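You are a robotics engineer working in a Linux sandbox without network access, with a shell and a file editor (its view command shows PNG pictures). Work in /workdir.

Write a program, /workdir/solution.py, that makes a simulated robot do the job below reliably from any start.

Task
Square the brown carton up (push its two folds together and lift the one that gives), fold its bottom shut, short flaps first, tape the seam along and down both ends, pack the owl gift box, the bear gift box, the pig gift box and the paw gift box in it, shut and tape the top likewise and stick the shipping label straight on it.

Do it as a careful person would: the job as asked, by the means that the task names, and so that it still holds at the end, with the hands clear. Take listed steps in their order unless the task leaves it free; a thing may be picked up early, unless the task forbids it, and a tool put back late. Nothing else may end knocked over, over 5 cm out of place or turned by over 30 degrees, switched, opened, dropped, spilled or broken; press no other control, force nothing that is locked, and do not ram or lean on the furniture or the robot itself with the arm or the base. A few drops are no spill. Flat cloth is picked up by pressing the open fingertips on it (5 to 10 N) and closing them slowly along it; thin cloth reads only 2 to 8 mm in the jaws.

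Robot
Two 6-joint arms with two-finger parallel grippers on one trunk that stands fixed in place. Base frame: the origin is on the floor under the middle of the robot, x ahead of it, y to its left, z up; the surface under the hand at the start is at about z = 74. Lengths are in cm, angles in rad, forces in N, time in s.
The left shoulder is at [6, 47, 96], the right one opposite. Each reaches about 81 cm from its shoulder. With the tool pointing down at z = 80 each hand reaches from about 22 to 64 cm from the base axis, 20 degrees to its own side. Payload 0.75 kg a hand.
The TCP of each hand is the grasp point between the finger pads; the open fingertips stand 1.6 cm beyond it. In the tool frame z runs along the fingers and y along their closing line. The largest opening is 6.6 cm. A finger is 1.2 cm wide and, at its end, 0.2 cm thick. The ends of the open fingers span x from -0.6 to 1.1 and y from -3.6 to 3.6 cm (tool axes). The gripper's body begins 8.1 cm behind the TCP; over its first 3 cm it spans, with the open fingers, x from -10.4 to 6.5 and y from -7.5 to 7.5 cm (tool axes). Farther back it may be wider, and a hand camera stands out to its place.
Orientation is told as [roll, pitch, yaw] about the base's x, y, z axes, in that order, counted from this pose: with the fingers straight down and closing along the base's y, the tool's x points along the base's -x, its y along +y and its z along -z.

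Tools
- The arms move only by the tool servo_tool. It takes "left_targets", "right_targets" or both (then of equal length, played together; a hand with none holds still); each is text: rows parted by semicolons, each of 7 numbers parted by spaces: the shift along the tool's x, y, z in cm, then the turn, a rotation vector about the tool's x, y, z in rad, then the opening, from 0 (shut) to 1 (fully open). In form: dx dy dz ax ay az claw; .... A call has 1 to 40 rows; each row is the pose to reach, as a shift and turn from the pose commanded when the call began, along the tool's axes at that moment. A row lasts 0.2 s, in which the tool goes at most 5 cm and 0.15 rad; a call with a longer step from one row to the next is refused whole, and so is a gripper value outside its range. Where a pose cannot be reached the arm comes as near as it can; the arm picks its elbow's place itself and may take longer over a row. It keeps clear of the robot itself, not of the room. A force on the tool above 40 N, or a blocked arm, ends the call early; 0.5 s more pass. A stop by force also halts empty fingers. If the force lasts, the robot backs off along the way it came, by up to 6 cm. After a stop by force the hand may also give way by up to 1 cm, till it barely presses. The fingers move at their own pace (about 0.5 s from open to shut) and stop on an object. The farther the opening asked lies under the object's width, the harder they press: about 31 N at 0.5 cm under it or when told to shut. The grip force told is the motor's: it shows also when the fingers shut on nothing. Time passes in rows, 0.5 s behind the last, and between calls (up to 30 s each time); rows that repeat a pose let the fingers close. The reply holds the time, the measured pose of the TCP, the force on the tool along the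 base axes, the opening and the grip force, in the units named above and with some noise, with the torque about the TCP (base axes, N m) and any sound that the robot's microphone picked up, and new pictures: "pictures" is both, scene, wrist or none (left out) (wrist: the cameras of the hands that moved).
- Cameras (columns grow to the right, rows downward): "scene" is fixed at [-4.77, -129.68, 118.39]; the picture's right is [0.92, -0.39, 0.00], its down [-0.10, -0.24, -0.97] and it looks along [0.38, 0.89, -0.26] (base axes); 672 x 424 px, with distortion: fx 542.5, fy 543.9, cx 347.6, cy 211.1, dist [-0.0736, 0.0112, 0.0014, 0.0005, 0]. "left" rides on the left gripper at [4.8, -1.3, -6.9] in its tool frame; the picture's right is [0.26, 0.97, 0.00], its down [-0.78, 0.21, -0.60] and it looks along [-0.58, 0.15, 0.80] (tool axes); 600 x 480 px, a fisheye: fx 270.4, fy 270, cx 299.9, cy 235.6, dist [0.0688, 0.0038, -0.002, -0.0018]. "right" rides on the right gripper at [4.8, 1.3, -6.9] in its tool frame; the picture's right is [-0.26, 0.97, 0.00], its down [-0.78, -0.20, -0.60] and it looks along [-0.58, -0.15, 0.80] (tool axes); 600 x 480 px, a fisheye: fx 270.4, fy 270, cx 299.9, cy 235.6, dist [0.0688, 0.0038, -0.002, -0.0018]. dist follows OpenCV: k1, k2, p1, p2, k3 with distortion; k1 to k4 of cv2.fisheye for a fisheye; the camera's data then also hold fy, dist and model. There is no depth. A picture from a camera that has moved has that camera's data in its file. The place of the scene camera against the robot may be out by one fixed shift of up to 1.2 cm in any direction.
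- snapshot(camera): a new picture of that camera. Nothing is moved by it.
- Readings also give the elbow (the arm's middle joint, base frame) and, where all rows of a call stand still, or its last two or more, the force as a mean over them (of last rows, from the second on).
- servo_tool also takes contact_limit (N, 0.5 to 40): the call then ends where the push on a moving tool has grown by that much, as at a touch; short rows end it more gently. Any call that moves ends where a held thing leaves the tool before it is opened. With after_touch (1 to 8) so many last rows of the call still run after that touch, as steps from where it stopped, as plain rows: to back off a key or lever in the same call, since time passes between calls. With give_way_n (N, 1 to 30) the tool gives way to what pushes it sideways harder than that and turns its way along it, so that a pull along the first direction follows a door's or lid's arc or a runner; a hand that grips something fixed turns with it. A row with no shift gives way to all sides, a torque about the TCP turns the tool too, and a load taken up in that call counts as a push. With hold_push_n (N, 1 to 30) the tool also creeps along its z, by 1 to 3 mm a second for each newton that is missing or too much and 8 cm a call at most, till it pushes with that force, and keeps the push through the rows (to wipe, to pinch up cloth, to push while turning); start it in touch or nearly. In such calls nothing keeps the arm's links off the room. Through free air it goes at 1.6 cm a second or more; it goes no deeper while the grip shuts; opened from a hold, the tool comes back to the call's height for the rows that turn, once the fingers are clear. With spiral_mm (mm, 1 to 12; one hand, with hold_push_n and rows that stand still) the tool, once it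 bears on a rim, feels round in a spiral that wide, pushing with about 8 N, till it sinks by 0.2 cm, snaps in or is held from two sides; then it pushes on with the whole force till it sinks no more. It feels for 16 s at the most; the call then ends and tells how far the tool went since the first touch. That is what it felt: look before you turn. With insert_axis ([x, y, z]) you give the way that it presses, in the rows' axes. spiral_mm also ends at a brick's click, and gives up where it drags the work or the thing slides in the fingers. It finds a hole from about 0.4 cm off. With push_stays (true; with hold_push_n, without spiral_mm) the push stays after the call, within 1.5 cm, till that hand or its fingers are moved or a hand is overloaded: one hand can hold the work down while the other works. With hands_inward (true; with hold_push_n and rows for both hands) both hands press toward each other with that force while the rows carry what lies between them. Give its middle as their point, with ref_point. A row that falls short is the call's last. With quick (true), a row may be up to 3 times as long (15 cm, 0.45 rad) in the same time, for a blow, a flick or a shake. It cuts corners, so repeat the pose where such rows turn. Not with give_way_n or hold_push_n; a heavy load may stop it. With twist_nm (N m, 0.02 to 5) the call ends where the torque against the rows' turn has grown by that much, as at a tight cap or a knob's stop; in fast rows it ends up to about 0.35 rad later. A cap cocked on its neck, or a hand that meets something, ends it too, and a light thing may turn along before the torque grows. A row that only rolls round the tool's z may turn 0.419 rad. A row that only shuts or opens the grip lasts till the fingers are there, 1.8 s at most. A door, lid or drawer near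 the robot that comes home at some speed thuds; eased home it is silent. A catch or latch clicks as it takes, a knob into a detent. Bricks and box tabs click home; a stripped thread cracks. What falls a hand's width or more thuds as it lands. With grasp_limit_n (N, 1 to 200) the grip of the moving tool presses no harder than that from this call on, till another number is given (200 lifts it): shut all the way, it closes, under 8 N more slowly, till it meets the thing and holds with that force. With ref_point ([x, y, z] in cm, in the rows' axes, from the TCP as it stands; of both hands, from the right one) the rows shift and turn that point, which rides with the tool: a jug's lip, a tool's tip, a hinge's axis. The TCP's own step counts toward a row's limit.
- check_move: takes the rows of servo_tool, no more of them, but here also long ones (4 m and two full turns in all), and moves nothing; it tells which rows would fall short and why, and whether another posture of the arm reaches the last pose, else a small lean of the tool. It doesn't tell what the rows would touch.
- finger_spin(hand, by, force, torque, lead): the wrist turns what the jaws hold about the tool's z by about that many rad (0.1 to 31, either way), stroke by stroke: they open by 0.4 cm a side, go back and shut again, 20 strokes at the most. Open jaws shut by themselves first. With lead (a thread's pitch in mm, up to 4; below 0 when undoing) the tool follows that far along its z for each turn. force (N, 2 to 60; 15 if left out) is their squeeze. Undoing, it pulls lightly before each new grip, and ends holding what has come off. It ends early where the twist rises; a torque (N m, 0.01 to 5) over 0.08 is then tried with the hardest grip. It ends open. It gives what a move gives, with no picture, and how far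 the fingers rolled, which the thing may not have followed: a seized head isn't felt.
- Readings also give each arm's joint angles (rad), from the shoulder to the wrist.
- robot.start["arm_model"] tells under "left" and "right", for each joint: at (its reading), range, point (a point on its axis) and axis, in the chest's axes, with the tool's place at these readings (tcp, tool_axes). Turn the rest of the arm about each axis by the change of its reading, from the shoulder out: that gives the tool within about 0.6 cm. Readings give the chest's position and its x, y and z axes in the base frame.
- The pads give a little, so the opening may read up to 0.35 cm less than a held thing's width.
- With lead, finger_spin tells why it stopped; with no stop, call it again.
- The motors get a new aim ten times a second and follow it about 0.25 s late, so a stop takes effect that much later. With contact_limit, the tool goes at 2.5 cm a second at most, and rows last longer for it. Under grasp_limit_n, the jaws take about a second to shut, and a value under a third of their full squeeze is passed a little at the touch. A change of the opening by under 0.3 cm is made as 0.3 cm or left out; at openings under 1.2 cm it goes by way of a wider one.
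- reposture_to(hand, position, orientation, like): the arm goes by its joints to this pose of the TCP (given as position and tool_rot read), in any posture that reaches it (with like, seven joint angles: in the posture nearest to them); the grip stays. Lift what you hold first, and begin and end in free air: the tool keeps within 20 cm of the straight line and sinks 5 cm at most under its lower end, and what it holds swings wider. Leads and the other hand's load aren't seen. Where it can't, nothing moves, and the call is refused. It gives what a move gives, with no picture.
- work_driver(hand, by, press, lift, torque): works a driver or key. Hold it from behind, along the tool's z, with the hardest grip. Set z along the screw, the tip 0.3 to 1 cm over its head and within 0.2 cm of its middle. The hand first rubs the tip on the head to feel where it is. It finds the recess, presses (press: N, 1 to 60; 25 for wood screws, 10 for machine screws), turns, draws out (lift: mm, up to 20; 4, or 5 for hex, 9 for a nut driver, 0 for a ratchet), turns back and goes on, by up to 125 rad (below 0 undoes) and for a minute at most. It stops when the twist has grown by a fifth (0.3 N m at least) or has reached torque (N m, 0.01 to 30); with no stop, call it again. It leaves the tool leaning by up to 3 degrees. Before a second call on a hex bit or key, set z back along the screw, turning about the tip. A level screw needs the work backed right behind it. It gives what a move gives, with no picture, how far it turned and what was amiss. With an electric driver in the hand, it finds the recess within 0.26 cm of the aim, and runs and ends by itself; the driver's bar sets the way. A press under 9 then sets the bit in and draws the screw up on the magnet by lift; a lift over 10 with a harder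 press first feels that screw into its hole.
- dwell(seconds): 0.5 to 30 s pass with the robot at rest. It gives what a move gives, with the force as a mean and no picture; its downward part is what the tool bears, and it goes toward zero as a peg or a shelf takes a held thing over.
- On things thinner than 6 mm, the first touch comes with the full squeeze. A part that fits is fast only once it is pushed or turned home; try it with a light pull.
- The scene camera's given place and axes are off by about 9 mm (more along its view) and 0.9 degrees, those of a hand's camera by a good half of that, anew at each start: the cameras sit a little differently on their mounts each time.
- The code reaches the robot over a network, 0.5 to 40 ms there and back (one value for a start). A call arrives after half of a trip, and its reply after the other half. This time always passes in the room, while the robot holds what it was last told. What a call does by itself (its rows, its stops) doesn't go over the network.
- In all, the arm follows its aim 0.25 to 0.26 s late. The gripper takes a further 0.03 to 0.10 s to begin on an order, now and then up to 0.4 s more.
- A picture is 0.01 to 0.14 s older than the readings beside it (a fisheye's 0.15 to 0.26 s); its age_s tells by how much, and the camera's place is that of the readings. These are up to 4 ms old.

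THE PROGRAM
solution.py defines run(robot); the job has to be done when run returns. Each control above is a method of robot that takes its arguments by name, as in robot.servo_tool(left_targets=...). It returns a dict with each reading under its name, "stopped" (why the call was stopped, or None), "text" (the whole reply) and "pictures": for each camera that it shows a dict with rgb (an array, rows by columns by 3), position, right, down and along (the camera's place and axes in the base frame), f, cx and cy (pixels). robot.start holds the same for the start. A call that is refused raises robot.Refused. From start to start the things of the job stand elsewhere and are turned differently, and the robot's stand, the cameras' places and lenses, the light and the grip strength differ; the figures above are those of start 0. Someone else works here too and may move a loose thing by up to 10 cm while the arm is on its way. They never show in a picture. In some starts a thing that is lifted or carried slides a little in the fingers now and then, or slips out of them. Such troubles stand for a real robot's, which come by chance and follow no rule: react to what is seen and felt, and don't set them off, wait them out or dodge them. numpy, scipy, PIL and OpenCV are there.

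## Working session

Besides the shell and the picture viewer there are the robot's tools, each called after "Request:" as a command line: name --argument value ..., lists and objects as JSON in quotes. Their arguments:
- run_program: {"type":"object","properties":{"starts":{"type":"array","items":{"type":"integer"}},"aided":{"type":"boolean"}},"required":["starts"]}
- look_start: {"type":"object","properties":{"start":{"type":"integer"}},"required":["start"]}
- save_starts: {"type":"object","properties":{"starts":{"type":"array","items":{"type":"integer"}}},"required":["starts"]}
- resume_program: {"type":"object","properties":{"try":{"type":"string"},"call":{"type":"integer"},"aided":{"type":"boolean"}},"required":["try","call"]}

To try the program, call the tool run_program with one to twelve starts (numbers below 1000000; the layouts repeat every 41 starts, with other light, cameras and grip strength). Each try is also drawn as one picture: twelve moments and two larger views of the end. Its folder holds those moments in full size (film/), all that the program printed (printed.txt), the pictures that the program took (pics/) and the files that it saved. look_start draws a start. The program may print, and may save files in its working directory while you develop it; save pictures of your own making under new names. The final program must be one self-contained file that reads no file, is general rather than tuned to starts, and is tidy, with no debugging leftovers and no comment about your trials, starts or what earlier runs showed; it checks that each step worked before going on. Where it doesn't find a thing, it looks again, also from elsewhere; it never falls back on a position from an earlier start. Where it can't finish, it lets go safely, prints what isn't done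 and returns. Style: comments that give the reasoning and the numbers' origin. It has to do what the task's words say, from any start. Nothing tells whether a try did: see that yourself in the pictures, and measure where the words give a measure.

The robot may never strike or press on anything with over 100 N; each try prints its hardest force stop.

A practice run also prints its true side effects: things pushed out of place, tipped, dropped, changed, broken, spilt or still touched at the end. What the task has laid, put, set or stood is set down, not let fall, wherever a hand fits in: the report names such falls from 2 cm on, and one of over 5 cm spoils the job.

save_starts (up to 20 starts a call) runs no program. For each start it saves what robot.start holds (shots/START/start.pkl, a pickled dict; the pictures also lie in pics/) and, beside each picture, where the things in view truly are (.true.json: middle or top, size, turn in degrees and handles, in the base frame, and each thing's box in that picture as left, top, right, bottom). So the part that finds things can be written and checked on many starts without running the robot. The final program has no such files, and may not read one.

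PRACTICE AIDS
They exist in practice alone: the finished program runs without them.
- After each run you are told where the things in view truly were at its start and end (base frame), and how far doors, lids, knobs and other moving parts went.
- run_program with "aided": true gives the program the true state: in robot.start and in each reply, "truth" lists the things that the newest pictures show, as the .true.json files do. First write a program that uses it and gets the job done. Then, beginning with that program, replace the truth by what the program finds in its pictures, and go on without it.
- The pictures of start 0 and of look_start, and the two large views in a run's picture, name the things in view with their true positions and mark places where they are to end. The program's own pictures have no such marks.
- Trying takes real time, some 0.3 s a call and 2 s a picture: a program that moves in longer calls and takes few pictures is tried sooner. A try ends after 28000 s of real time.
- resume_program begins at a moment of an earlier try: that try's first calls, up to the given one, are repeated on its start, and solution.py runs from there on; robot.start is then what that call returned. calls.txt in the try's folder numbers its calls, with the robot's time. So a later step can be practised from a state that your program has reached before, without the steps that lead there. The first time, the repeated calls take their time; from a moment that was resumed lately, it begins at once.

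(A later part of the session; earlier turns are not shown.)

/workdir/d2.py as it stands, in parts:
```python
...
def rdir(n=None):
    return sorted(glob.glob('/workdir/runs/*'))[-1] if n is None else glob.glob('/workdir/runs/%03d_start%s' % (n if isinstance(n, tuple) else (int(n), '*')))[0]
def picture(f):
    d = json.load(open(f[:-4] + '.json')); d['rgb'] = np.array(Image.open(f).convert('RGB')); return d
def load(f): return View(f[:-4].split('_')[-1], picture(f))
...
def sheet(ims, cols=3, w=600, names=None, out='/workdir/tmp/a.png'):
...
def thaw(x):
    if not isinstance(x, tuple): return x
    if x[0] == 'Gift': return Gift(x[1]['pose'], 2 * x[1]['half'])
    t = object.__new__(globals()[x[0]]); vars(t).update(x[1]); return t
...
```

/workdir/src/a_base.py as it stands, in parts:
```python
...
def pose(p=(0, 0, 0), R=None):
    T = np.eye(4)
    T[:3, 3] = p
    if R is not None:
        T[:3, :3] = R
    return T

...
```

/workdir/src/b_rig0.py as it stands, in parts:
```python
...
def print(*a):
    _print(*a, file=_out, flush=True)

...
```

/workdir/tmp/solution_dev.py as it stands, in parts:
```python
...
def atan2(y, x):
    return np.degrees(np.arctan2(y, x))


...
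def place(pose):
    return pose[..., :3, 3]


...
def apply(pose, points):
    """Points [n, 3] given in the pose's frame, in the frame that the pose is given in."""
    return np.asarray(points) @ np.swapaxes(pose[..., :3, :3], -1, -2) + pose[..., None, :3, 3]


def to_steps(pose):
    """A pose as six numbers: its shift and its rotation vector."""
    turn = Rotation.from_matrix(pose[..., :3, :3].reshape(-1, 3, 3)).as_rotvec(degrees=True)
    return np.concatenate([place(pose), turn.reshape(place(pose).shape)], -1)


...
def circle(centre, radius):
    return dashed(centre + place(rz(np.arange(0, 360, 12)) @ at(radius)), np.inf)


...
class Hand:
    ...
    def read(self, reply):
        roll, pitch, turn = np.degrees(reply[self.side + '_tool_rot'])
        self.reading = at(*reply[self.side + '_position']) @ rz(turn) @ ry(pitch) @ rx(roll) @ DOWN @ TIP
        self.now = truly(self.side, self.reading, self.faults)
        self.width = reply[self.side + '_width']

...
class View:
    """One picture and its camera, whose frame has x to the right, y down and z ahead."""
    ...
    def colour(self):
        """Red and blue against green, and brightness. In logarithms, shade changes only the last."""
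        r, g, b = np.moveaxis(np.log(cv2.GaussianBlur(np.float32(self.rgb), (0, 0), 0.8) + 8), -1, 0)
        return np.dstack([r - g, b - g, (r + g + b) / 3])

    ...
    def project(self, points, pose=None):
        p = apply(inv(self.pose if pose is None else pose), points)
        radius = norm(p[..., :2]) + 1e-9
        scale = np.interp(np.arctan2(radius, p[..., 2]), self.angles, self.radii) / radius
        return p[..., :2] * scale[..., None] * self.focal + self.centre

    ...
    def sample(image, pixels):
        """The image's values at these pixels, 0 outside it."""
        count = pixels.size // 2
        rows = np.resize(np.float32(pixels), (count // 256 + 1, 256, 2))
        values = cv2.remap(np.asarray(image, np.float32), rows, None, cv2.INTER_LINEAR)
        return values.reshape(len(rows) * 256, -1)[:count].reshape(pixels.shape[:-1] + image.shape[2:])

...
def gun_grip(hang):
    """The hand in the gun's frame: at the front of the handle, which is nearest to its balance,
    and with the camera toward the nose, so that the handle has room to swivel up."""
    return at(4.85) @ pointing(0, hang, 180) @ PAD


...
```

```bash
cd /workdir; ls runs/103_start19/pics; export OMP_NUM_THREADS=1 OPENBLAS_NUM_THREADS=1; cat > tmp/q8.py <<'EOF'
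exec(open('d2.py').read())
def tapeview(r,k,f,end):
    L=pickle.load(open(rdir(r)+'/log.pkl','rb')); l=L['looks'][k]; c,crc,pose=l['views'][0]
    view=View(c,picture(f),l['arms']); view.pose=pose; P=thaw(l['after']).pose
    line = vec(*((LENGTH + BOARD, 0, z) for z in (-3, -1.5)), *((x, 0, 0) for x in (10, 8, 6)))
    points = line * (end, 1, 1) + np.outer((-1, 1, -5.5, 5.5), Y)[:, None]
    pixels = view.project(apply(P, points))
    print(view.sample(view.colour[..., 1], pixels), view.sample(view.clear, pixels).min(0))
    im=cv2.resize(view.rgb,None,fx=2,fy=2)
    for p in pixels.reshape(-1,2): cv2.circle(im,tuple(int(2*x) for x in p),3,(0,255,0),1)
    c=(2*pixels.reshape(-1,2).mean(0)).astype(int); h=220
    return np.pad(im,((h,h),(h,h),(0,0)))[c[1]:c[1]+2*h,c[0]:c[0]+2*h]
if __name__=='__main__':
    sheet([tapeview((102,19),46,glob.glob('runs/103_start19/pics/*left.png')[-1],1)],1,600)
EOF
python3 tmp/q8.py
```

```text
438_left.json
438_left.png
439_right.json
439_right.png
440_scene.json
440_scene.png
[[-0.34 -0.34 -0.69 -0.69 -0.74]
 [-0.34 -0.34 -0.64 -0.73 -0.74]
 [-0.34 -0.35 -0.23 -0.26 -0.28]
 [-0.35 -0.3  -0.25 -0.28 -0.29]] [1. 1. 1. 1. 1.]
```

View /workdir/tmp/a.png

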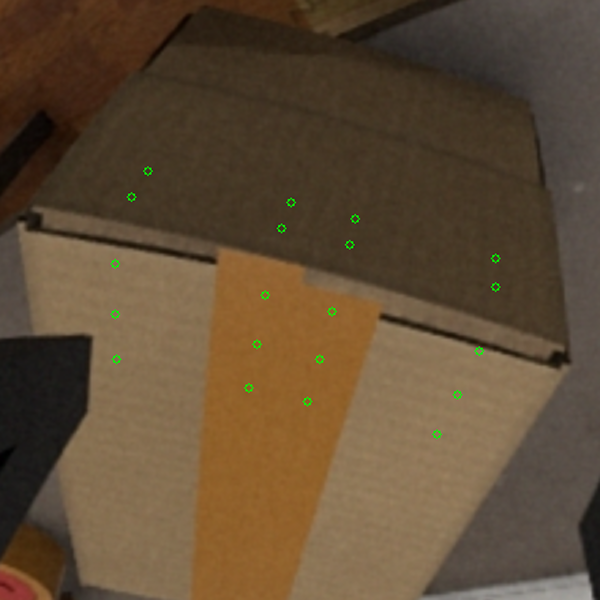

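```bash
cd /workdir && export OMP_NUM_THREADS=1 OPENBLAS_NUM_THREADS=1; cat > tmp/q9.py <<'EOF'
exec(open('d2.py').read())
def tr(r,t0,t1):
    L=pickle.load(open(rdir(r)+'/log.pkl','rb'))
    g=[l for l in L['looks'] if l['kind']=='grip' and l['t']<=t0+.5][-1]; c=[l for l in L['looks'] if l['name']=='carton' and l['t']<=t0][-1]
    F=thaw(c['after']).pose; P=inv(g['tip'])@thaw(g['after']).pose@at(*Gun.ROLLER); R=F[:3,:3].T
    print(r,'hang',to_steps(inv(gun_grip(0))@inv(thaw(g['after']).pose)@g['tip']).round(1))
    for rep,h in L['calls']:
        if t0<rep['t']<=t1:
            a,n,f=h[RIGHT]; A,N=inv(F)@a@P,inv(F)@n@P
            print(' ',round(rep['t']),'aim',place(A).round(1),'now',place(N).round(1),'tilt %.0f/%.0f'%tuple(atan2(-X[0,0],-X[2,0]) for X in (A,N)),'F',(R@f).round()[[0,2]],'felt',-(R@rep['right_wrist_force']).round()[[0,2]],rep['right_width'],rep.get('heard') or '')
for a in eval(sys.argv[1]): tr(*a)
EOF
python3 tmp/q9.py "[((102,19),792,842),((102,19),1065,1112),((102,19),1724,1770),((102,8),1244,1292)]" | grep -v "^$" | awk '{k=$0; sub(/^ *[0-9]+ /,"",k); sub(/now.*/,"",k); if(k!=p || /snap|rip/) print; p=k}'
```

```text
(102, 19) hang [-0.1  0.4 -0.9  0.6 62.6 -0.7]
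  792 aim [-15.   -1.7  -1.5] now [-15.   -1.5  -2.4] tilt -29/-29 F [0. 0.] felt [-0.  7.] 2.19 
  796 aim [-12.1  -0.   -4.5] now [-11.1   0.7  -4.5] tilt -40/-41 F [ 6. -0.] felt [9. 4.] 2.31 
  805 aim [-3.  -0.   0.9] now [-7.9  0.8  0.8] tilt -0/-5 F [  2. -13.] felt [ 2. -8.] 2.22 rip, rip, rip, rip
  812 aim [-3.  -0.   0.9] now [-2.4  1.   1. ] tilt -0/0 F [  2. -13.] felt [  1. -11.] 2.22 rip
  827 aim [12.1 -0.  -4.5] now [9.8 0.3 0.3] tilt 62/35 F [-5. -1.] felt [ 5. -7.] 2.31 rip, rip, rip, rip
  835 aim [12.1 -0.  -4.5] now [11.1  0.5 -5.2] tilt 62/64 F [-5. -1.] felt [-3.  2.] 2.28 rip
  838 aim [12.1 -0.  -4.5] now [10.7  0.6 -5. ] tilt 40/43 F [-4.  0.] felt [-7.  3.] 2.28 snap
  841 aim [16. -0.  5.] now [16.   0.5  4.4] tilt 10/12 F [0. 0.] felt [-1.  3.] 2.28 
(102, 19) hang [ 0.5  0.2 -0.2 -0.5 58.1  0.3]
  1068 aim [-12.1  -0.   -4.5] now [-11.1   0.6  -4.9] tilt -40/-41 F [5. 0.] felt [8. 4.] 2.25 rip
  1077 aim [-3.  -0.   0.9] now [-7.1  0.8  0.6] tilt -0/-5 F [  2. -13.] felt [  3. -10.] 2.22 rip, rip, rip
  1079 aim [-3.  -0.   0.9] now [-2.4  0.9  0.7] tilt -0/-0 F [  2. -13.] felt [  2. -10.] 2.22 rip, rip
  1099 aim [12.1 -0.  -4.5] now [10.   0.1  0.1] tilt 62/35 F [-6. -1.] felt [ 3. -5.] 2.31 rip, rip, rip, rip, rip
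  1106 aim [12.1 -0.  -4.5] now [11.4  0.8 -4.9] tilt 62/63 F [-6. -1.] felt [-2.  3.] 2.31 rip, rip
  1109 aim [12.1 -0.  -4.5] now [11.2  0.6 -5. ] tilt 40/42 F [-4. -0.] felt [-8.  3.] 2.31 snap
  1112 aim [16. -0.  5.] now [15.9  0.1  4.3] tilt 10/11 F [0. 0.] felt [-0.  6.] 2.28 
(102, 19) hang [ 0.6  0.2 -0.2 -0.4 57.8  0.3]
  1728 aim [-12.1   0.   -4.5] now [-11.2   0.9  -5. ] tilt -40/-41 F [5. 0.] felt [11.  6.] 2.34 rip
  1736 aim [-3.  -0.   0.9] now [-7.1  0.7  0.8] tilt -0/-5 F [  2. -13.] felt [  2. -10.] 2.22 snap, rip, rip
  1738 aim [-3.  -0.   0.9] now [-2.6  0.8  0.8] tilt -0/-1 F [  2. -13.] felt [  2. -12.] 2.22 rip, rip
  1758 aim [12.1 -0.  -4.5] now [ 9.9 -0.   0.2] tilt 62/35 F [-6. -1.] felt [ 3. -8.] 2.31 rip, rip, rip, rip, rip
  1765 aim [12.1 -0.  -4.5] now [10.9  0.9 -4.7] tilt 62/63 F [-6. -1.] felt [-2.  3.] 2.31 rip, rip, snap, rip
  1768 aim [12.1 -0.  -4.5] now [10.8  0.9 -4.8] tilt 40/42 F [-4. -0.] felt [-8.  3.] 2.31 rip, snap
(102, 8) hang [ 0.2  0.  -0.3 -1.5 58.2  0.5]
  1248 aim [-12.1  -0.   -4.5] now [-11.8   0.9  -4.9] tilt -40/-41 F [ 6. -0.] felt [9. 5.] 2.24 rip, snap, rip
  1256 aim [-3.  -0.   0.9] now [-7.4  0.7  0.8] tilt -0/-6 F [  2. -13.] felt [  3. -10.] 2.17 snap, rip, rip, rip
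  1259 aim [-3.  -0.   0.9] now [-2.4  0.8  0.8] tilt -0/-1 F [  2. -13.] felt [  3. -12.] 2.17 rip, rip
  1278 aim [12.1 -0.  -4.5] now [10.1  0.   0.3] tilt 62/35 F [-5. -1.] felt [ 3. -7.] 2.26 rip, rip, rip, rip
  1285 aim [12.1 -0.  -4.5] now [10.6  1.  -4.5] tilt 62/63 F [-5. -1.] felt [-1.  4.] 2.24 rip
  1287 aim [12.1 -0.  -4.5] now [10.3  0.9 -4.9] tilt 48/50 F [-4.  0.] felt [-7.  4.] 2.24 snap, rip
  1290 aim [16. -0.  5.] now [15.8  0.1  4.3] tilt 10/11 F [0. 0.] felt [-1.  5.] 2.19 snap
```

```bash
cd /workdir && ls p && wc -l p/* && cat mk.py && cat p/60_eyes.py
```

```text
10_geometry.py
20_arm.py
30_things.py
40_rig.py
50_view.py
55_fit.py
60_eyes.py
70_plans.py
80_job.py
   147 p/10_geometry.py
   119 p/20_arm.py
   380 p/30_things.py
   269 p/40_rig.py
   136 p/50_view.py
    93 p/55_fit.py
   309 p/60_eyes.py
   575 p/70_plans.py
   564 p/80_job.py
  2592 total
"""mk.py [final] | mk.py [from=RUN:STEP] [last=K] [rescue=1] [quiet=1] [add=file]"""
import sys, glob, pickle, zlib, py_compile
A = dict(a.split('=') if '=' in a else (a, 1) for a in sys.argv[1:])
s = ''.join(open(f).read() for f in sorted(glob.glob('/workdir/p/[1-8]*.py')))
if 'final' not in A:
    res, first = None, 0
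    if 'from' in A:
        r, first = A['from'].split(':'); d = glob.glob('/workdir/runs/' + (r.replace('.', '_start') if '.' in r else r + '*'))[0]; S = pickle.load(open(d + '/log.pkl', 'rb'))['states'][int(first)]
        res = zlib.compress(pickle.dumps(S)); print('resume', d.split('/')[-1], 'call', S['call'])
    s += ''.join(open('/workdir/' + f).read() for f in ['truth.py', 'dev_log.py', 'dev_job.py'] + ([A['add']] if 'add' in A else []))
    s += f"\nRESUME = {res!r}\nFIRST, LAST, RESCUE, QUIET = {first}, {A.get('last', 99)}, {A.get('rescue', 0)}, {A.get('quiet', 0)}\n"
open('/workdir/solution.py', 'w').write(s); py_compile.compile('/workdir/solution.py', doraise=True)
# ---- Finding things

# The bounds of each thing's colour less the table's, measured under many lights.
WHITE = (-0.26, 0.0, 0.3), (0.02, 0.22, 9)
PAINTS = {'carton': ((-0.1, -0.9, -1.5), (0.45, -0.09, 1)), 'gun': ((0.42, -0.2, -2), (9, 0.3, 1)),
          'feeder': WHITE, 'label': WHITE,
          'owl': ((-9, 0.0, -2), (-0.27, 0.22, 1)), 'bear': ((-0.2, -9, -1), (0.16, -0.29, 1)),
          'pig': ((0.05, 0.07, -0.6), (0.36, 0.2, 1)), 'paw': ((-0.08, 0.22, -1.2), (0.3, 9, 1))}

# How far off a thing may be: shifts and turns, and for a carton also its skew and its four flaps.
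ON_TABLE = vec(1.2, 1.2, 0.03, 0.1, 0.1, 6)
ASKEW = vec(1.2, 1.2, 1, 2.5, 2.5, 6)  # as it seems before the robot is calibrated
STANDING = vec(1.2, 1.2, 0.15, 0.7, 0.7, 5, 3, 12, 12, 12, 12)
LYING = vec(1.5, 2.5, 0.3, 0.2, 0.2, 6, 8, 3, 3, 3, 3)
IN_HAND = vec(0.4, 0.15, 0.4, 1.5, 7, 1.5)
# How far off the robot may be: a camera on its mount, each joint's zero and the arm's foot; and
# what the joints' play adds to that in any one picture.
MOUNT = {'scene': vec(0.7, 0.7, 1.1, 0.7, 0.7, 0.7), **dict.fromkeys(SIDES, vec(0.3, 0.3, 0.4, 0.4, 0.4, 0.4))}
FAULTS = vec(1.2, 1.2, 1.2, 3, 2, 2, 0.6, 0.6, 0.6)
PLAY = {'scene': vec(0.15, 0.15, 0.15, 0.06, 0.06, 0.06), **dict.fromkeys(SIDES, vec(0.15, 0.15, 0.15, 0.3, 0.3, 0.3))}

Guess = namedtuple('Guess', 'merit thing')  # a merit of 1 is what a right guess usually has


def best_of(*guesses):
    return max(guesses, key=lambda guess: guess.merit)


def shown(view, mask, thing, poses, scale=1.0):
    """For each pose, the share of the thing's painted parts that lies on the mask. What can't be
    seen counts a third."""
    points = np.vstack([apply(part.pose, part.half * lattice(
        *(np.linspace(-0.8, 0.8, int(1.2 + np.sqrt(1.5 * h))) for h in part.half))) for part in thing.painted])
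    points = points.mean(0) + scale * (points - points.mean(0))
    return view.sample(np.where(view.clear, mask - 1 / 3, 0), view.project(apply(poses, points))).mean(-1) + 1 / 3


def expected(thing):
    """The thing as it should be, and how far from that it may be."""
    if not isinstance(thing, Carton):
        return thing, ON_TABLE if thing.upright else ASKEW
    if not thing.upright:
        return thing, LYING
    thing = thing.put_at(thing)
    if thing.flaps[list(LONG)].min() > 80:
        return thing.with_flaps(SHORT + LONG, 90), np.r_[STANDING[:7], np.ones(4)]
    return thing, STANDING


def around(thing, distance, angle):
    x, y, _ = thing.middle[:, None] + np.arange(-distance, distance + 1)
    return x, y, np.arange(-angle, angle + 1, 10)


def likely_poses(view, mask, thing, xs, ys, turns):
    """The few places where the thing's shape best matches a patch of its colour: the patch fills
    the shape, but not the shape enlarged."""
    middle = thing.middle
    spots = lattice(xs, ys, [middle[2]])
    spots = spots[view.sample(ndimage.maximum_filter(mask, 15), view.project(spots)) > 0.5]
    poses = (at(*spots.T)[:, None] @ rz(turns) @ at(*-middle) @ thing.pose).reshape(-1, 4, 4)
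    scores = np.concatenate([2 * shown(view, mask, thing, some) - shown(view, mask, thing, some, 1.5)
                             for some in np.array_split(poses, len(poses) // 9000 + 1)])
    for _ in range(8):
        if scores.max(initial=0) > 0.5:
            best = poses[scores.argmax()]
            scores[(norm(place(poses) - place(best)) < 5) & (np.abs(wrap(yaw(poses) - yaw(best))) < 19)] = 0
            yield best


class Eyes:
    def __init__(self, rig):
        self.rig, self.scene = rig, rig.scene
        self.mounts = dict.fromkeys(MOUNT, np.zeros(6))
        self.views, self.casts = [], {}

    def view(self, camera):
        picture = self.rig.robot.snapshot(camera=camera)['pictures'][camera]
        view = View(camera, picture, np.vstack([hand.bulk() for hand in self.rig.hands.values()]))
        view.given, view.reading = view.pose, camera in SIDES and self.rig.hands[camera].reading
        view.pose = self.true_camera(view, {})
        return view

    def true_camera(self, view, changes):
        """Where a picture was taken from, by the calibration with these changes."""
        camera = view.camera
        pose = view.given @ from_steps(self.mounts[camera] + changes.get((camera, 'mount'), 0) + changes.get(view, 0))
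        if camera not in SIDES:
            return pose
        faults = self.rig.hands[camera].faults + changes.get((camera, 'faults'), 0)
        return truly(camera, view.reading, faults) @ inv(view.reading) @ pose

    @lru_cache(maxsize=8)
    def mask(self, view, name):
        """The pixels of a thing's colour. A gift box is a patch of white and its own colour; that
        and the label are filled in where they bear print."""
        def painted(paint):
            return (cv2.inRange(view.colour, *PAINTS[paint] + self.casts[view.camera]) > 0) & view.clear

        own, white = painted(name), painted('label')
        mask = np.float32(own)
        if name not in ('carton', 'gun'):
            patches = ndimage.label(ndimage.binary_closing(own | white, iterations=2))[0]
            sizes, owns, whites = (np.bincount(patches.ravel(), np.ravel(part)) for part in (patches > 0, own, white))
            mask[:] = 0
            for patch in np.flatnonzero((sizes > 100) & (owns > 0.04 * sizes) & (whites > 0.1 * sizes)):
                hull = cv2.convexHull(cv2.findNonZero(np.uint8(patches == patch)))
                inside = cv2.fillConvexPoly(0 * mask, hull, 1)
                around = cv2.dilate(inside, None, iterations=3) > 0
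                if name not in GIFT_SIZES or name == max(GIFT_SIZES, key=lambda g: painted(g)[around].sum()):
                    mask = np.maximum(mask, inside)
        return cv2.GaussianBlur(mask, (0, 0), 2)

    def tried(self, views, name, thing, doubt, frame=None):
        """How good a guess turns out, by its edges and its colour, and the thing as fitted.

        Each picture's evidence is kept apart, so that it can be taken anew once the others have
        narrowed the search.
        """
        varied = partial(thing.varied, frame=at(*place(thing.pose)) if frame is None else frame)
        evidence, sight, match = {None: (np.diag(doubt ** -2.0), 0 * doubt)}, {}, {}
        for view in views + views * (len(views) > 1):
            evidence.pop(view, None)
            weight, pull = map(sum, zip(*evidence.values()))
            mean, spread, sight[view], match[view] = fit_outline(
                view, lambda values: (view.pose @ from_steps(values[:6]), varied(values[6:])),
                self.scene.blocks(name), np.r_[np.zeros(6), np.linalg.solve(weight, pull)],
                block_diag(np.diag(PLAY[view.camera] ** 2), inv(weight)), self.rig.random)
            if match[view] > 0.35:
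                sure = inv(spread[6:, 6:])
                evidence[view] = sure - weight, sure @ mean[6:] - pull
        thing = varied(np.linalg.solve(*map(sum, zip(*evidence.values()))))
        seen = sum(sight.values())
        agreement = sum(sight[view] * match[view] for view in views) / max(seen, 0.4 + 0.5 * seen)
        colour = max(shown(view, self.mask(view, name), thing, thing.pose) for view in views)
        return Guess(agreement / thing.CLEAR * min(0.7 + 0.5 * colour, 1), thing)

    def searched(self, view, name, thing, doubt, *grid):
        return best_of(Guess(0, thing), *(self.tried([view], name, thing.but(pose=pose), doubt)
                                          for pose in likely_poses(view, self.mask(view, name), thing, *grid)))

    def glance(self, name, *cameras, or_else=(), within=16):
        """Finds a thing anew from where the cameras are, also if someone has moved it. `or_else`
        are other shapes that it may have, such as the one it had before a step."""
        guises = [expected(thing) for thing in (self.scene.things[name], *or_else)]
        self.rig.wait(0.5)  # pictures are up to 0.3 s old
        views = [self.view(camera) for camera in cameras]
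        for view, hand in itertools.product(views, self.rig.hands.values()):
            load = moved(hand.now, hand.load.bulk)
            view.clear &= ~view.covered_by(balls(load[:, :3], load[:, 3] + 0.5))
        guess, *others = (self.tried(views, name, *guise) for guise in guises)
        guess = best_of(guess, *(other._replace(merit=other.merit - 0.06) for other in others))
        for (thing, doubt), view in itertools.product(guises, views):
            if guess.merit < thing.SURE:
                alone = best_of(self.tried([view], name, thing, doubt),
                                self.searched(view, name, thing, doubt, *around(thing, within, thing.PERIOD / 2)))
                guess = best_of(guess, self.tried(views, name, alone.thing, doubt))
                if view is views[0]:  # from the others it may be hidden by something foreign
                    guess = best_of(guess, alone._replace(merit=alone.merit - 0.15))
        if guess.merit > 0.7:
            self.scene.things[name] = guess.thing
        return guess.merit > 0.7

    def aim(self, side, target, distance, slope, azimuth=None):
        plan = plan_look(self.scene, self.rig.hands[side], self.rig.hands[OTHER[side]].bulk(),
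                         target, distance, slope, azimuth)
        if plan.room > 0.5:
            self.rig.travel(side, plan.path[0], 1.0)
        return plan.choice.azimuth

    def find(self, name, side, distance=26, slope=65, or_else=()):
        """Goes to look at a thing; where it isn't found, from farther off and from elsewhere."""
        target = self.scene.things[name].middle
        self.rig.rest(OTHER[side])
        azimuth = None
        for farther, turn in ((0, 50), (8, -100), (12, 50), (16, 0)):
            azimuth = self.aim(side, target, distance + farther, slope, azimuth) + turn
            if self.glance(name, side, 'scene', or_else=or_else, within=18 + farther):
                return self.scene.things[name]
        raise Trouble(f'the {name} is not found')

    def grip_on(self, side, name, thing, *cameras):
        """Sees how a thing sits in the fingers. Returns the hand's pose in the thing's frame."""
        self.rig.wait(0.5)
        hand, views = self.rig.hands[side], [self.view(camera) for camera in cameras]
        pads, guess = hand.now @ inv(PAD), Guess(0.6, thing.but(pose=hand.now @ inv(hand.load.grip)))
        for swivel in (0, -12, 12, -24, 24, -36, 36):
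            if guess.merit < 0.85:
                held = thing.but(pose=pads @ ry(swivel) @ PAD @ inv(hand.load.grip))
                guess = best_of(guess, self.tried(views, name, held, IN_HAND, pads))
        hand.hold(thing, inv(guess.thing.pose) @ hand.now)
        return hand.load.grip

    def sees_paint(self, name, side):
        """Whether a thing's colour is still where it was."""
        self.rig.wait(0.5)
        view, thing = self.view(side), self.scene.things[name]
        return shown(view, self.mask(view, name), thing, thing.pose) > 0.55

    def sees_tape(self, side, end):
        """Whether tape runs from 3 cm down that end well onto the seam. It makes the board's blue
        0.4 to 0.6 weaker than it is 5.5 cm to either side, except farther off, where it glares."""
        pose = self.scene.things['carton'].pose
        self.rig.rest(OTHER[side])
        self.aim(side, place(pose @ at(8 * end)), 24, 45, yaw(pose) + 90 + 90 * end)
        self.glance('carton', side, 'scene')
        line = vec(*((LENGTH + BOARD, 0, z) for z in (-3, -1.5)), *((x, 0, 0) for x in (10, 8, 6)))
        points = line * (end, 1, 1) + np.outer((-1, 1, -5.5, 5.5), Y)[:, None]
        view = self.view(side)
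        pixels = view.project(apply(self.scene.things['carton'].pose, points))
        blue, clear = view.sample(view.colour[..., 1], pixels), view.sample(view.clear, pixels).min(0) > 0.9
        return (blue[:2].mean(0) < blue[2:].mean(0) - 0.15)[clear].all()

    def survey(self):
        """Finds the things, and calibrates the robot by seeing them from many postures."""
        shapes = {'carton': Flat(at(z=TABLE)), 'gun': Gun(at(z=TABLE + Gun.HEIGHT)),
                  'feeder': Feeder(at(z=TABLE + Feeder.HEIGHT)),
                  **{name: Gift(at(z=TABLE + size[2] / 2), size) for name, size in GIFT_SIZES.items()}}
        self.views = [self.view(camera) for camera in (LEFT, RIGHT, 'scene')]
        looks = map(self.look_down, lattice((40, 52, 30), (36, 18, -2, -26, -55), [TABLE]))
        first = self.views[:2] + list(itertools.islice(looks, 5))
        self.find_casts()
        best = dict.fromkeys(shapes, Guess(0, None))
        for count, view in enumerate(itertools.chain(first, looks), 1):
            for name, shape in shapes.items():
                turns = np.arange(0, shape.PERIOD, 10) - shape.PERIOD / 2
                best[name] = best_of(best[name], self.searched(
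                    view, name, shape, ON_TABLE, range(20, 72), range(-85, 45), turns))
            missing = [name for name, guess in best.items() if guess.merit < 0.95 - count / 60]
            if count >= len(first) and not missing:
                break
        expect(not missing, 'not found: ' + ', '.join(missing))
        self.scene.things.update({name: guess.thing for name, guess in best.items()})
        map_table(self.scene, self.views)
        for side in (RIGHT, LEFT):
            self.rig.rest(OTHER[side])
            for pose in plan_tour(self.scene, side, self.rig.hands[OTHER[side]].bulk(), self.rig.random):
                self.rig.travel(side, pose, 1.0)
                self.still_view(side)
        self.calibrate()
        map_table(self.scene, self.views)

    def look_down(self, spot):
        side = RIGHT if spot[1] < 0 else LEFT
        self.rig.rest(OTHER[side])
        self.aim(side, spot, 40, 80)
        return self.still_view(side)

    def find_casts(self):
        """Each camera's colour cast is told by the table. The carton is the yellowest third of it."""
        ground, seen = lattice(range(30, 60), range(-62, 30), [TABLE]), {}
        for view in self.views:
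            pixels = view.project(ground)
            seen.setdefault(view.camera, []).extend(
                view.sample(view.colour, pixels)[view.sample(view.clear, pixels) > 0.9])
        for camera, colours in seen.items():
            self.casts[camera] = np.median(sorted(colours, key=lambda c: c[1])[len(colours) // 3:], 0)

    def still_view(self, side):
        self.rig.wait(0.5)
        self.views.append(self.view(side))
        return self.views[-1]

    def calibrate(self):
        """Finds each thing in each picture by itself, and then the faults that make all pictures
        agree best. Outlines that stay far off count less and less."""
        things, sights = self.scene.things, {}
        for view, (name, thing) in itertools.product(self.views, things.items()):
            merit, thing = self.searched(view, name, thing, ASKEW, *around(thing, 6, 10))
            if merit > 0.65:
                sights.setdefault(view, {})[name] = Sight(view, view.pose, thing, self.scene.blocks(name))
        doubts = {**dict.fromkeys(things, ON_TABLE * (4, 4, 1, 1, 1, 2)),
                  **{(camera, 'mount'): doubt for camera, doubt in MOUNT.items()},
                  **{(side, 'faults'): FAULTS for side in SIDES},
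                  **{view: PLAY[view.camera] for view in self.views}}
        spreads = np.concatenate(list(doubts.values()))
        index = dict(zip(doubts, np.split(np.arange(len(spreads)), np.cumsum(list(map(len, doubts.values()))))))

        def changes(values):
            return {key: (spreads * values)[i] for key, i in index.items()}

        def fitted(name, changed):
            return things[name].varied(changed[name], at(*place(things[name].pose)))

        def misfits(view, changed):
            pose = self.true_camera(view, changed)
            return np.concatenate([sight.shifts(pose, fitted(name, changed)) for name, sight in sights[view].items()])

        values = 0 * spreads
        for pixels in (60, 20, 8, 4, 3):
            weight, pull = np.eye(len(values)), -values
            for view, seen in sights.items():
                keys = index.keys() & {view, (view.camera, 'mount'), (view.camera, 'faults'), *seen}
                basis = np.eye(len(values))[np.concatenate([index[key] for key in keys])]
                off = misfits(view, changes(values))
                levers = slopes(lambda step: misfits(view, changes(values + step @ basis)), 0 * basis[:, 0]) @ basis
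                trust = np.concatenate([sight.weights for sight in seen.values()]) / (1 + (off / pixels) ** 2) ** 2 / 2
                weight, pull = weight + levers.T * trust @ levers, pull - levers.T * trust @ off
            values = values + np.linalg.solve(weight, pull)
        changed = changes(values)
        things.update({name: fitted(name, changed) for name in things})
        for view in self.views:
            view.pose = self.true_camera(view, changed)
        for camera in MOUNT:
            self.mounts[camera] = self.mounts[camera] + changed[camera, 'mount']
        for side, hand in self.rig.hands.items():
            hand.correct(changed[side, 'faults'])
```

```bash
cd /workdir && sed -n 1,330p p/80_job.py
```

```text
# ==== The job =====================================================================================

GIFT_SQUEEZE = 10  # holds a gift box, and doesn't dent it
DRAG = -9 * Z  # more than the joints' friction can take away
PAT = -6 * Z  # sticks the label, and hardly bends the flap under it
HOLD_DOWN = -18 * Z  # flattens both long flaps, and keeps the carton from sliding under the gun


# What a hand holds, how wide the fingers stand on it, and how it is put down safely.
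Held = namedtuple('Held', 'name thing width put_down')


class Job:
    def __init__(self, robot):
        self.scene = Scene()
        self.things, self.rig = self.scene.things, Rig(robot, self.scene)
        self.eyes = Eyes(self.rig)
        self.folding = self.taping = self.packing = self.packer = self.needed = self.gun_home = None
        self.higher = 0.06  # the fingertips come to rest that much too low
        self.unsure = ()  # flaps that may stand anyhow if the step breaks off
        self.held, self.troubles = {}, (Trouble, robot.Refused)

    @property
    def carton(self):
        return self.things['carton']

    @carton.setter
    def carton(self, carton):
        self.things['carton'] = carton

    def reach(self, name, plans, *claws, alone=True):
        """Takes the hands to the starts of their plans and looks again from there, since a thing
        may be moved while they are on their way. Returns the plans, put right by that look, or
        none if it was."""
        expect(least_room(plans) > -1.5, f'there is no room for the hands at the {name}')
        before, sides = self.things[name].pose, [plan.side for plan in plans]
        self.rig.rest(*(side for side in SIDES if alone and side not in sides))
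        for plan, claw in sorted(zip(plans, claws), key=lambda pair: self.rig.rests(pair[0].side)):
            self.rig.travel(plan.side, plan.path[0], claw)
        if not self.eyes.glance(name, *sides, 'scene'):
            self.eyes.find(name, sides[0])
        elif near(before, self.things[name].pose, 1.5, 6):
            return [plan._replace(path=self.things[name].pose @ inv(before) @ plan.path) for plan in plans]
        return []

    def approach(self, name, planner, *claws, alone=True):
        """Plans and reaches until the thing is found where it was planned for."""
        for _ in range(3):
            plans = planner(self.things[name])
            if plans := self.reach(name, [plans] if isinstance(plans, Plan) else plans, *claws, alone=alone):
                return plans
        raise Trouble(f'the {name} is not where it seemed to be')

    def carry(self, side, name, put_down):
        hand, thing = self.rig.hands[side], self.things.pop(name)
        hand.hold(thing, inv(thing.pose) @ hand.now)
        self.held[side] = Held(name, thing, hand.width, partial(put_down, side))

    def see_load(self, side, *cameras):
        name, thing, width, _ = self.held[side]
        grip = self.eyes.grip_on(side, name, thing, side, *cameras)
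        expect(self.rig.hands[side].width > width / 2, f'the {name} has slipped out')
        return grip

    def release(self, side, claw, thing=None):
        hand, held = self.rig.hands[side], self.held.pop(side)
        self.things[held.name] = thing or held.thing.but(pose=hand.now @ inv(hand.load.grip))
        hand.load = Load()
        self.rig.grip(side, claw)

    def lower(self, side):
        """Sets the load down on the table under the hand."""
        hand = self.rig.hands[side]
        bulk = moved(hand.now, hand.load.bulk)
        self.rig.move({side: [at(z=TABLE - (bulk[:, 2] - 0.6 * bulk[:, 3]).min()) @ hand.now]}, 5)
        self.release(side, 0.6)
        self.rig.back_off(side)

    # ---- Making room

    def lay_out(self):
        """Chooses where each step is done as if the gift boxes weren't there."""
        clear = self.scene.without(*GIFT_SIZES)
        self.taping, plans = choose_taping_spot(clear)
        self.folding, folding = choose_folding_spot(clear, self.taping)
        squaring, opening = choose_squaring_spot(clear, self.carton, self.folding)
        for self.packer in SIDES:  # the left hand is nearer to the boxes, the right one to the carton
            self.packing, packing = choose_packing_spot(clear, self.taping, self.packer)
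            if least_room(packing[:len(GIFT_SIZES)]) > 0.3:
                break
        cartons = (self.taping, self.folding, self.packing.but(pose=self.packing.pose @ at(2)), self.packing,
                   Flat(squaring.pose @ at(0, 7)))
        bulk = np.vstack([plan.swept.reshape(-1, 5) for plan in plans + folding + opening + packing]
                         + [moved(carton.pose, carton.bulk) for carton in cartons])
        self.needed = bulk[bulk[:, 2] - bulk[:, 3] < TABLE + 7]

    def in_the_way(self, name):
        gift = self.things[name]
        later = self.scene.without(carton=self.packing)
        return (gap_between(moved(gift.pose, gift.bulk), self.needed) < 2
                or plan_take_gift(later, name, self.packer).cost > 1.5)

    def make_room(self):
        """A box that the packing hand can't take is first passed to it by the other one."""
        ways = list(itertools.product(SLOTS, SIDES))
        while ways := [way for way in ways if self.in_the_way(way[0])]:
            name, side = min(ways, key=lambda way: (
                plan_take_gift(self.scene, *way).cost + 3 * (way[1] != self.packer)))
            self.take_gift(name, side)
            self.park_gift(side)
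            ways = [way for way in ways if way not in ((name, side), (name, OTHER[self.packer]))]

    def take_gift(self, name, side, carton=None):
        rig, hand = self.rig, self.rig.hands[side]
        plan, = self.approach(name, lambda _: plan_take_gift(self.scene, name, side, carton), 1.0)
        before = self.things[name].pose
        rig.glide({side: plan.path[1:2]})
        expect(self.eyes.glance(name, side) and near(before, self.things[name].pose, 1.5, 10),
               f'the {name} box is not under the hand')
        goal = self.things[name].pose @ inv(before) @ plan.path[2]
        rig.move({side: [goal @ at(z=-4), goal]}, 4, contact_limit=12)
        expect(hand.miss[2] < self.things[name].half[2] - 0.5, f'a finger met the {name} box')
        expect(4.3 < rig.grip(side, 0, GIFT_SQUEEZE) < 5.9, f'the {name} box is not in the fingers')
        self.carry(side, name, self.park_gift)
        rig.move({side: plan_lift(self.scene, hand).path})

    def park_gift(self, side):
        rig, gift = self.rig, self.held[side].thing
        scene = self.scene.without(later=self.packing) if side == self.packer else self.scene
        plan = plan_park_gift(scene, gift, side, rig.hands[side].load.grip, self.needed, self.packer)
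        spot = plan.path[-1] @ inv(rig.hands[side].load.grip)
        rig.travel(side, plan.path[0])
        grip = self.see_load(side)
        rig.move({side: at(z=vec(2, -0.2)) @ spot @ grip}, 5)
        self.release(side, 1.0, gift.but(pose=spot))
        rig.glide({side: [spot @ grip @ at(z=-8)]})

    # ---- Squaring up

    def drag(self, chooser):
        """The carton doesn't follow exactly, so its goal is chosen anew after each stroke."""
        rig, claw = self.rig, float(isinstance(self.carton, Carton))

        def stroke(side, path, *_):
            sunk = rig.press(side, path[1], DRAG) @ inv(path[1])
            way = place(path[-2]) - place(path[1])
            pull = DRAG + 0.4 * norm(DRAG) * way / max(norm(way), 4)  # against the table's friction
            return side, [*(Push(sunk @ pose, pull) for pose in path[1:-1]), Push(sunk @ path[-2], DRAG), *path[-2:]]

        for _ in range(6):
            strokes = plan_drag(self.scene, self.carton, chooser()[0])
            if not strokes:
                return
            if plans := self.reach('carton', strokes[0], claw, claw):
                rig.move(dict(itertools.starmap(stroke, plans)), 5)
                self.carton = self.carton.but(pose=plans[0].path[-1] @ inv(plans[0].path[0]) @ self.carton.pose)
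                self.eyes.find('carton', RIGHT, 30, 80)

    def touch_table(self, side, pose):
        """How much higher than thought the fingertips meet the table, starting from this pose."""
        self.rig.glide({side: [at(z=1.5) @ pose]}, 5)
        expect(self.rig.move({side: [at(z=-2.5) @ pose]}, 2, contact_limit=5), 'the table is not felt')
        return self.rig.hands[side].now[2, 3] - pose[2, 3]

    def raise_walls(self):
        """The left fingertips stand on the table as a stop. The right ones push the other fold
        toward them and lift it, then lead it round, pressing toward its crease to stay on it.

        The push opens the carton only if it meets the fold within about 0.15 cm of its middle. The
        way in which a try fails tells whether the next must be higher or lower. A fold that has
        risen already can't be met so exactly, and is caught between half open fingers.
        """
        rig, fork = self.rig, isinstance(self.carton, Carton)
        left, right = self.approach('carton', lambda carton: plan_square(self.scene, *flattened(carton)), 0, 0.45 * fork)
        flat, risen = flattened(self.carton)
        turn = flat.pose[:3, :3]
        stop = at(z=self.touch_table(LEFT, left.path[1])) @ left.path[2]
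        raised_by = at(*turn @ (0, 2, 0.5)) if fork else at(z=self.touch_table(RIGHT, right.path[1]) + self.higher)
        beside, fold = raised_by @ right.path[2:4]
        for _ in range(2):  # each time trims the hand to the height
            rig.glide({RIGHT: [at(z=1) @ beside, beside, blend(beside, fold, 0.4)]}, 4)
        rig.move({LEFT: [stop, Push(stop, -8 * Z)], RIGHT: [fold]}, 3)

        def spoke(angle):
            return turn @ (0, cos(angle), -sin(angle))

        def pushes(angle, less=0):
            squeeze = np.interp(angle, (10, 30, 80, 110, OVERBEND), (hardest_squeeze(flat), 9, 7, 7, 3)) - less
            diagonal = WIDTH * spoke(angle) + LENGTH * spoke(0)
            force = squeeze * diagonal / norm(diagonal) + np.interp(angle, (10, 80), (0, 8)) * spoke(angle)
            return (Push(stop, -0.5 * squeeze * spoke(0) - 8 * Z),
                    Push(at(*2 * WIDTH * (spoke(risen) - spoke(angle))) @ fold, force))

        def squeeze_along(angles, less=0, stay=0):
            """Tells how far apart the folds are then."""
            angles = np.maximum(angles, risen)
            rig.move(dict(zip(SIDES, zip(*(pushes(angle, less) for angle in angles)))), 3, stay)
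            if rig.right.miss @ spoke(angles[-1]) > 1.8:
                self.higher -= 0.15
                raise Trouble('the fingertips slipped over the fold')
            return apart(rig.left.now, rig.right.now)[0]

        # At 30 degrees the folds are 1.3 cm nearer to each other, unless the carton only tilts.
        shut = squeeze_along((risen, 5), stay=8) - 0.6
        if squeeze_along((14, 22, 30)) > shut and not fork:
            self.higher += 0.15
            squeeze_along((22, 14, 7, risen), 3)
            raise Trouble('the carton does not open')
        squeeze_along(range(40, 81, 10))
        self.carton = raised(Flat(flat.pose @ at(0, 1)), 90)
        rig.move({LEFT: [stop, *left.path[3:]]})
        rig.move({RIGHT: [pushes(angle)[1] for angle in np.linspace(90, OVERBEND, 5)]}, 4)
        rig.wait(15)
        rig.move({RIGHT: [Push(pose, force * share) for share, (_, (pose, force)) in
                          zip((0.6, 0.4, 0.3, 0.2, 0), map(pushes, (125, 115, 105, 95, 85)))]}, 3)
        rig.glide({RIGHT: [at(*turn @ (0, -4, 4)) @ rig.right.aim]})

    def see_walls(self):
        """How far the short walls have risen."""
        flat, _ = flattened(self.carton)
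        shapes = [flat, *(raised(flat, angle) for angle in (20, 40, 60, 80))]
        flat, risen = flattened(self.eyes.find('carton', RIGHT, 30, 60, shapes))
        if risen < 10:
            self.carton = flat
        return risen

    def square_up(self):
        for enough in (83, 83, 78, 78):  # folding the flaps draws the last few degrees straight
            if self.see_walls() > enough:
                return
            if isinstance(self.carton, Flat):
                self.drag(lambda: choose_squaring_spot(self.scene, self.carton, self.folding))
            self.raise_walls()
        raise Trouble('the carton does not stay square')

    def stand_up(self):
        rig, goal = self.rig, self.carton.put_at(self.packing if self.carton.floored else self.folding)
        if self.carton.upright:
            return
        plan, = self.approach('carton', lambda tube: plan_stand(self.scene, tube, goal), 0.9)
        rig.move({RIGHT: plan.path[1:2]}, 5)
        self.pinch(RIGHT)
        rig.move({RIGHT: plan.path[2:-1]})
        self.release(RIGHT, 0.6, goal)
        rig.glide({RIGHT: plan.path[-1:]})

    def pinch(self, side):
        if not 0.1 < self.rig.grip(side, 0) < 0.7:
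            self.rig.grip(side, 0.6)
            raise Trouble('the flap is not in the fingers')
        self.carry(side, 'carton', self.lower)

    # ---- Folding

    def slide(self, side, goal, leaving=None):
        """`leaving` is the way out for the other hand, if that is still at the carton."""
        rig, beside = self.rig, self.rig.hands[OTHER[side]].bulk() if leaving else NOTHING
        plan, = self.approach('carton', lambda carton: plan_slide(self.scene, carton, goal, side, beside),
                              0.6, alone=not leaving)
        rig.move({side: plan.path[1:2]}, 6)
        self.pinch(side)
        if leaving:
            rig.glide(leaving)
        rig.move({side: plan.path[2:-1]}, 6)
        self.release(side, 0.6)
        rig.glide({side: plan.path[-1:]})

    def lead_to(self, goal, within=1.5):
        for _ in range(4):
            carton = self.eyes.find('carton', LEFT)
            goal = carton.put_at(goal)
            if near(carton.pose, goal.pose, within, 3.3 * within):
                return
            self.slide(RIGHT, goal)
        raise Trouble('the carton does not get to its place')

    def bend(self, pair, angle, seconds, rest):
        """Holds a pair of flaps at an angle until their creases have set, to come to `rest`."""
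        plans = self.approach('carton', lambda carton: plan_bend(self.scene, carton, pair, angle), 0, 0)
        ways = {}
        for plan in plans:
            steps = np.diff(place(plan.path), axis=0)
            pushes = np.clip(1.35 * np.arange(-1, len(steps) - 1), 0, 4) / np.maximum(norm(steps), 0.1)
            ways[plan.side] = list(map(Push, plan.path[1:], steps * pushes[:, None]))
        self.unsure = pair
        self.rig.move(ways, 5)
        expect(all(norm(hand.miss) < 2 for hand in self.rig.hands.values()), 'a flap is jammed')
        self.rig.wait(seconds)
        self.rig.glide({plan.side: plan.path[::-1] for plan in plans})
        before, self.carton = self.carton, self.carton.with_flaps(pair, rest)
        missed = [before, *(before.with_flaps([flap], rest) for flap in pair)] if angle > 0 else []
        self.eyes.find('carton', LEFT, or_else=missed)
        self.unsure = ()
        return self.carton.flaps[list(pair)].mean()

    def splay(self, pair, rest):
        if self.carton.flaps[list(pair)].max() > rest / 2:
            self.bend(pair, SPLAY[rest], 10, rest)

    def fold_short(self):
        """The long flaps jam on short ones that stand more than about 6 degrees open."""
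        self.lead_to(self.folding)
        self.splay(LONG, EASED)
        for more in (0, 6, 12):
            if self.bend(SHORT, SHORT_FOLD + more, 25, 90) > 85:
                return
        raise Trouble('the short flaps spring open')

    def fold_long(self):
        self.lead_to(self.taping)
        expect(self.bend(LONG, LONG_FOLD, 20, 53) > 42, 'the long flaps spring open')

    # ---- Taping

    def right_gun(self):
        """A gun that has slipped out may lie anyhow."""
        rig = self.rig
        for _ in range(6):
            gun = self.eyes.find('gun', RIGHT, 32, 70, self.things['gun'].fallen())
            if gun.upright and plan_take_gun(self.scene, gun).room > 0:
                return
            plan, = self.approach('gun', lambda gun: plan_right_gun(self.scene, gun, self.gun_home), 0.9)
            rig.move({RIGHT: plan.path[1:2]}, 6)
            if rig.grip(RIGHT, 0) > 1.4:
                rig.move({RIGHT: plan.path[2:-1]}, 6)
            rig.grip(RIGHT, 1.0)
            self.things['gun'] = Gun(rig.right.now @ inv(plan.path[1]) @ self.things['gun'].pose).fallen()[0]
            rig.glide({RIGHT: [rig.right.aim @ inv(plan.path[-2]) @ plan.path[-1]]})
```

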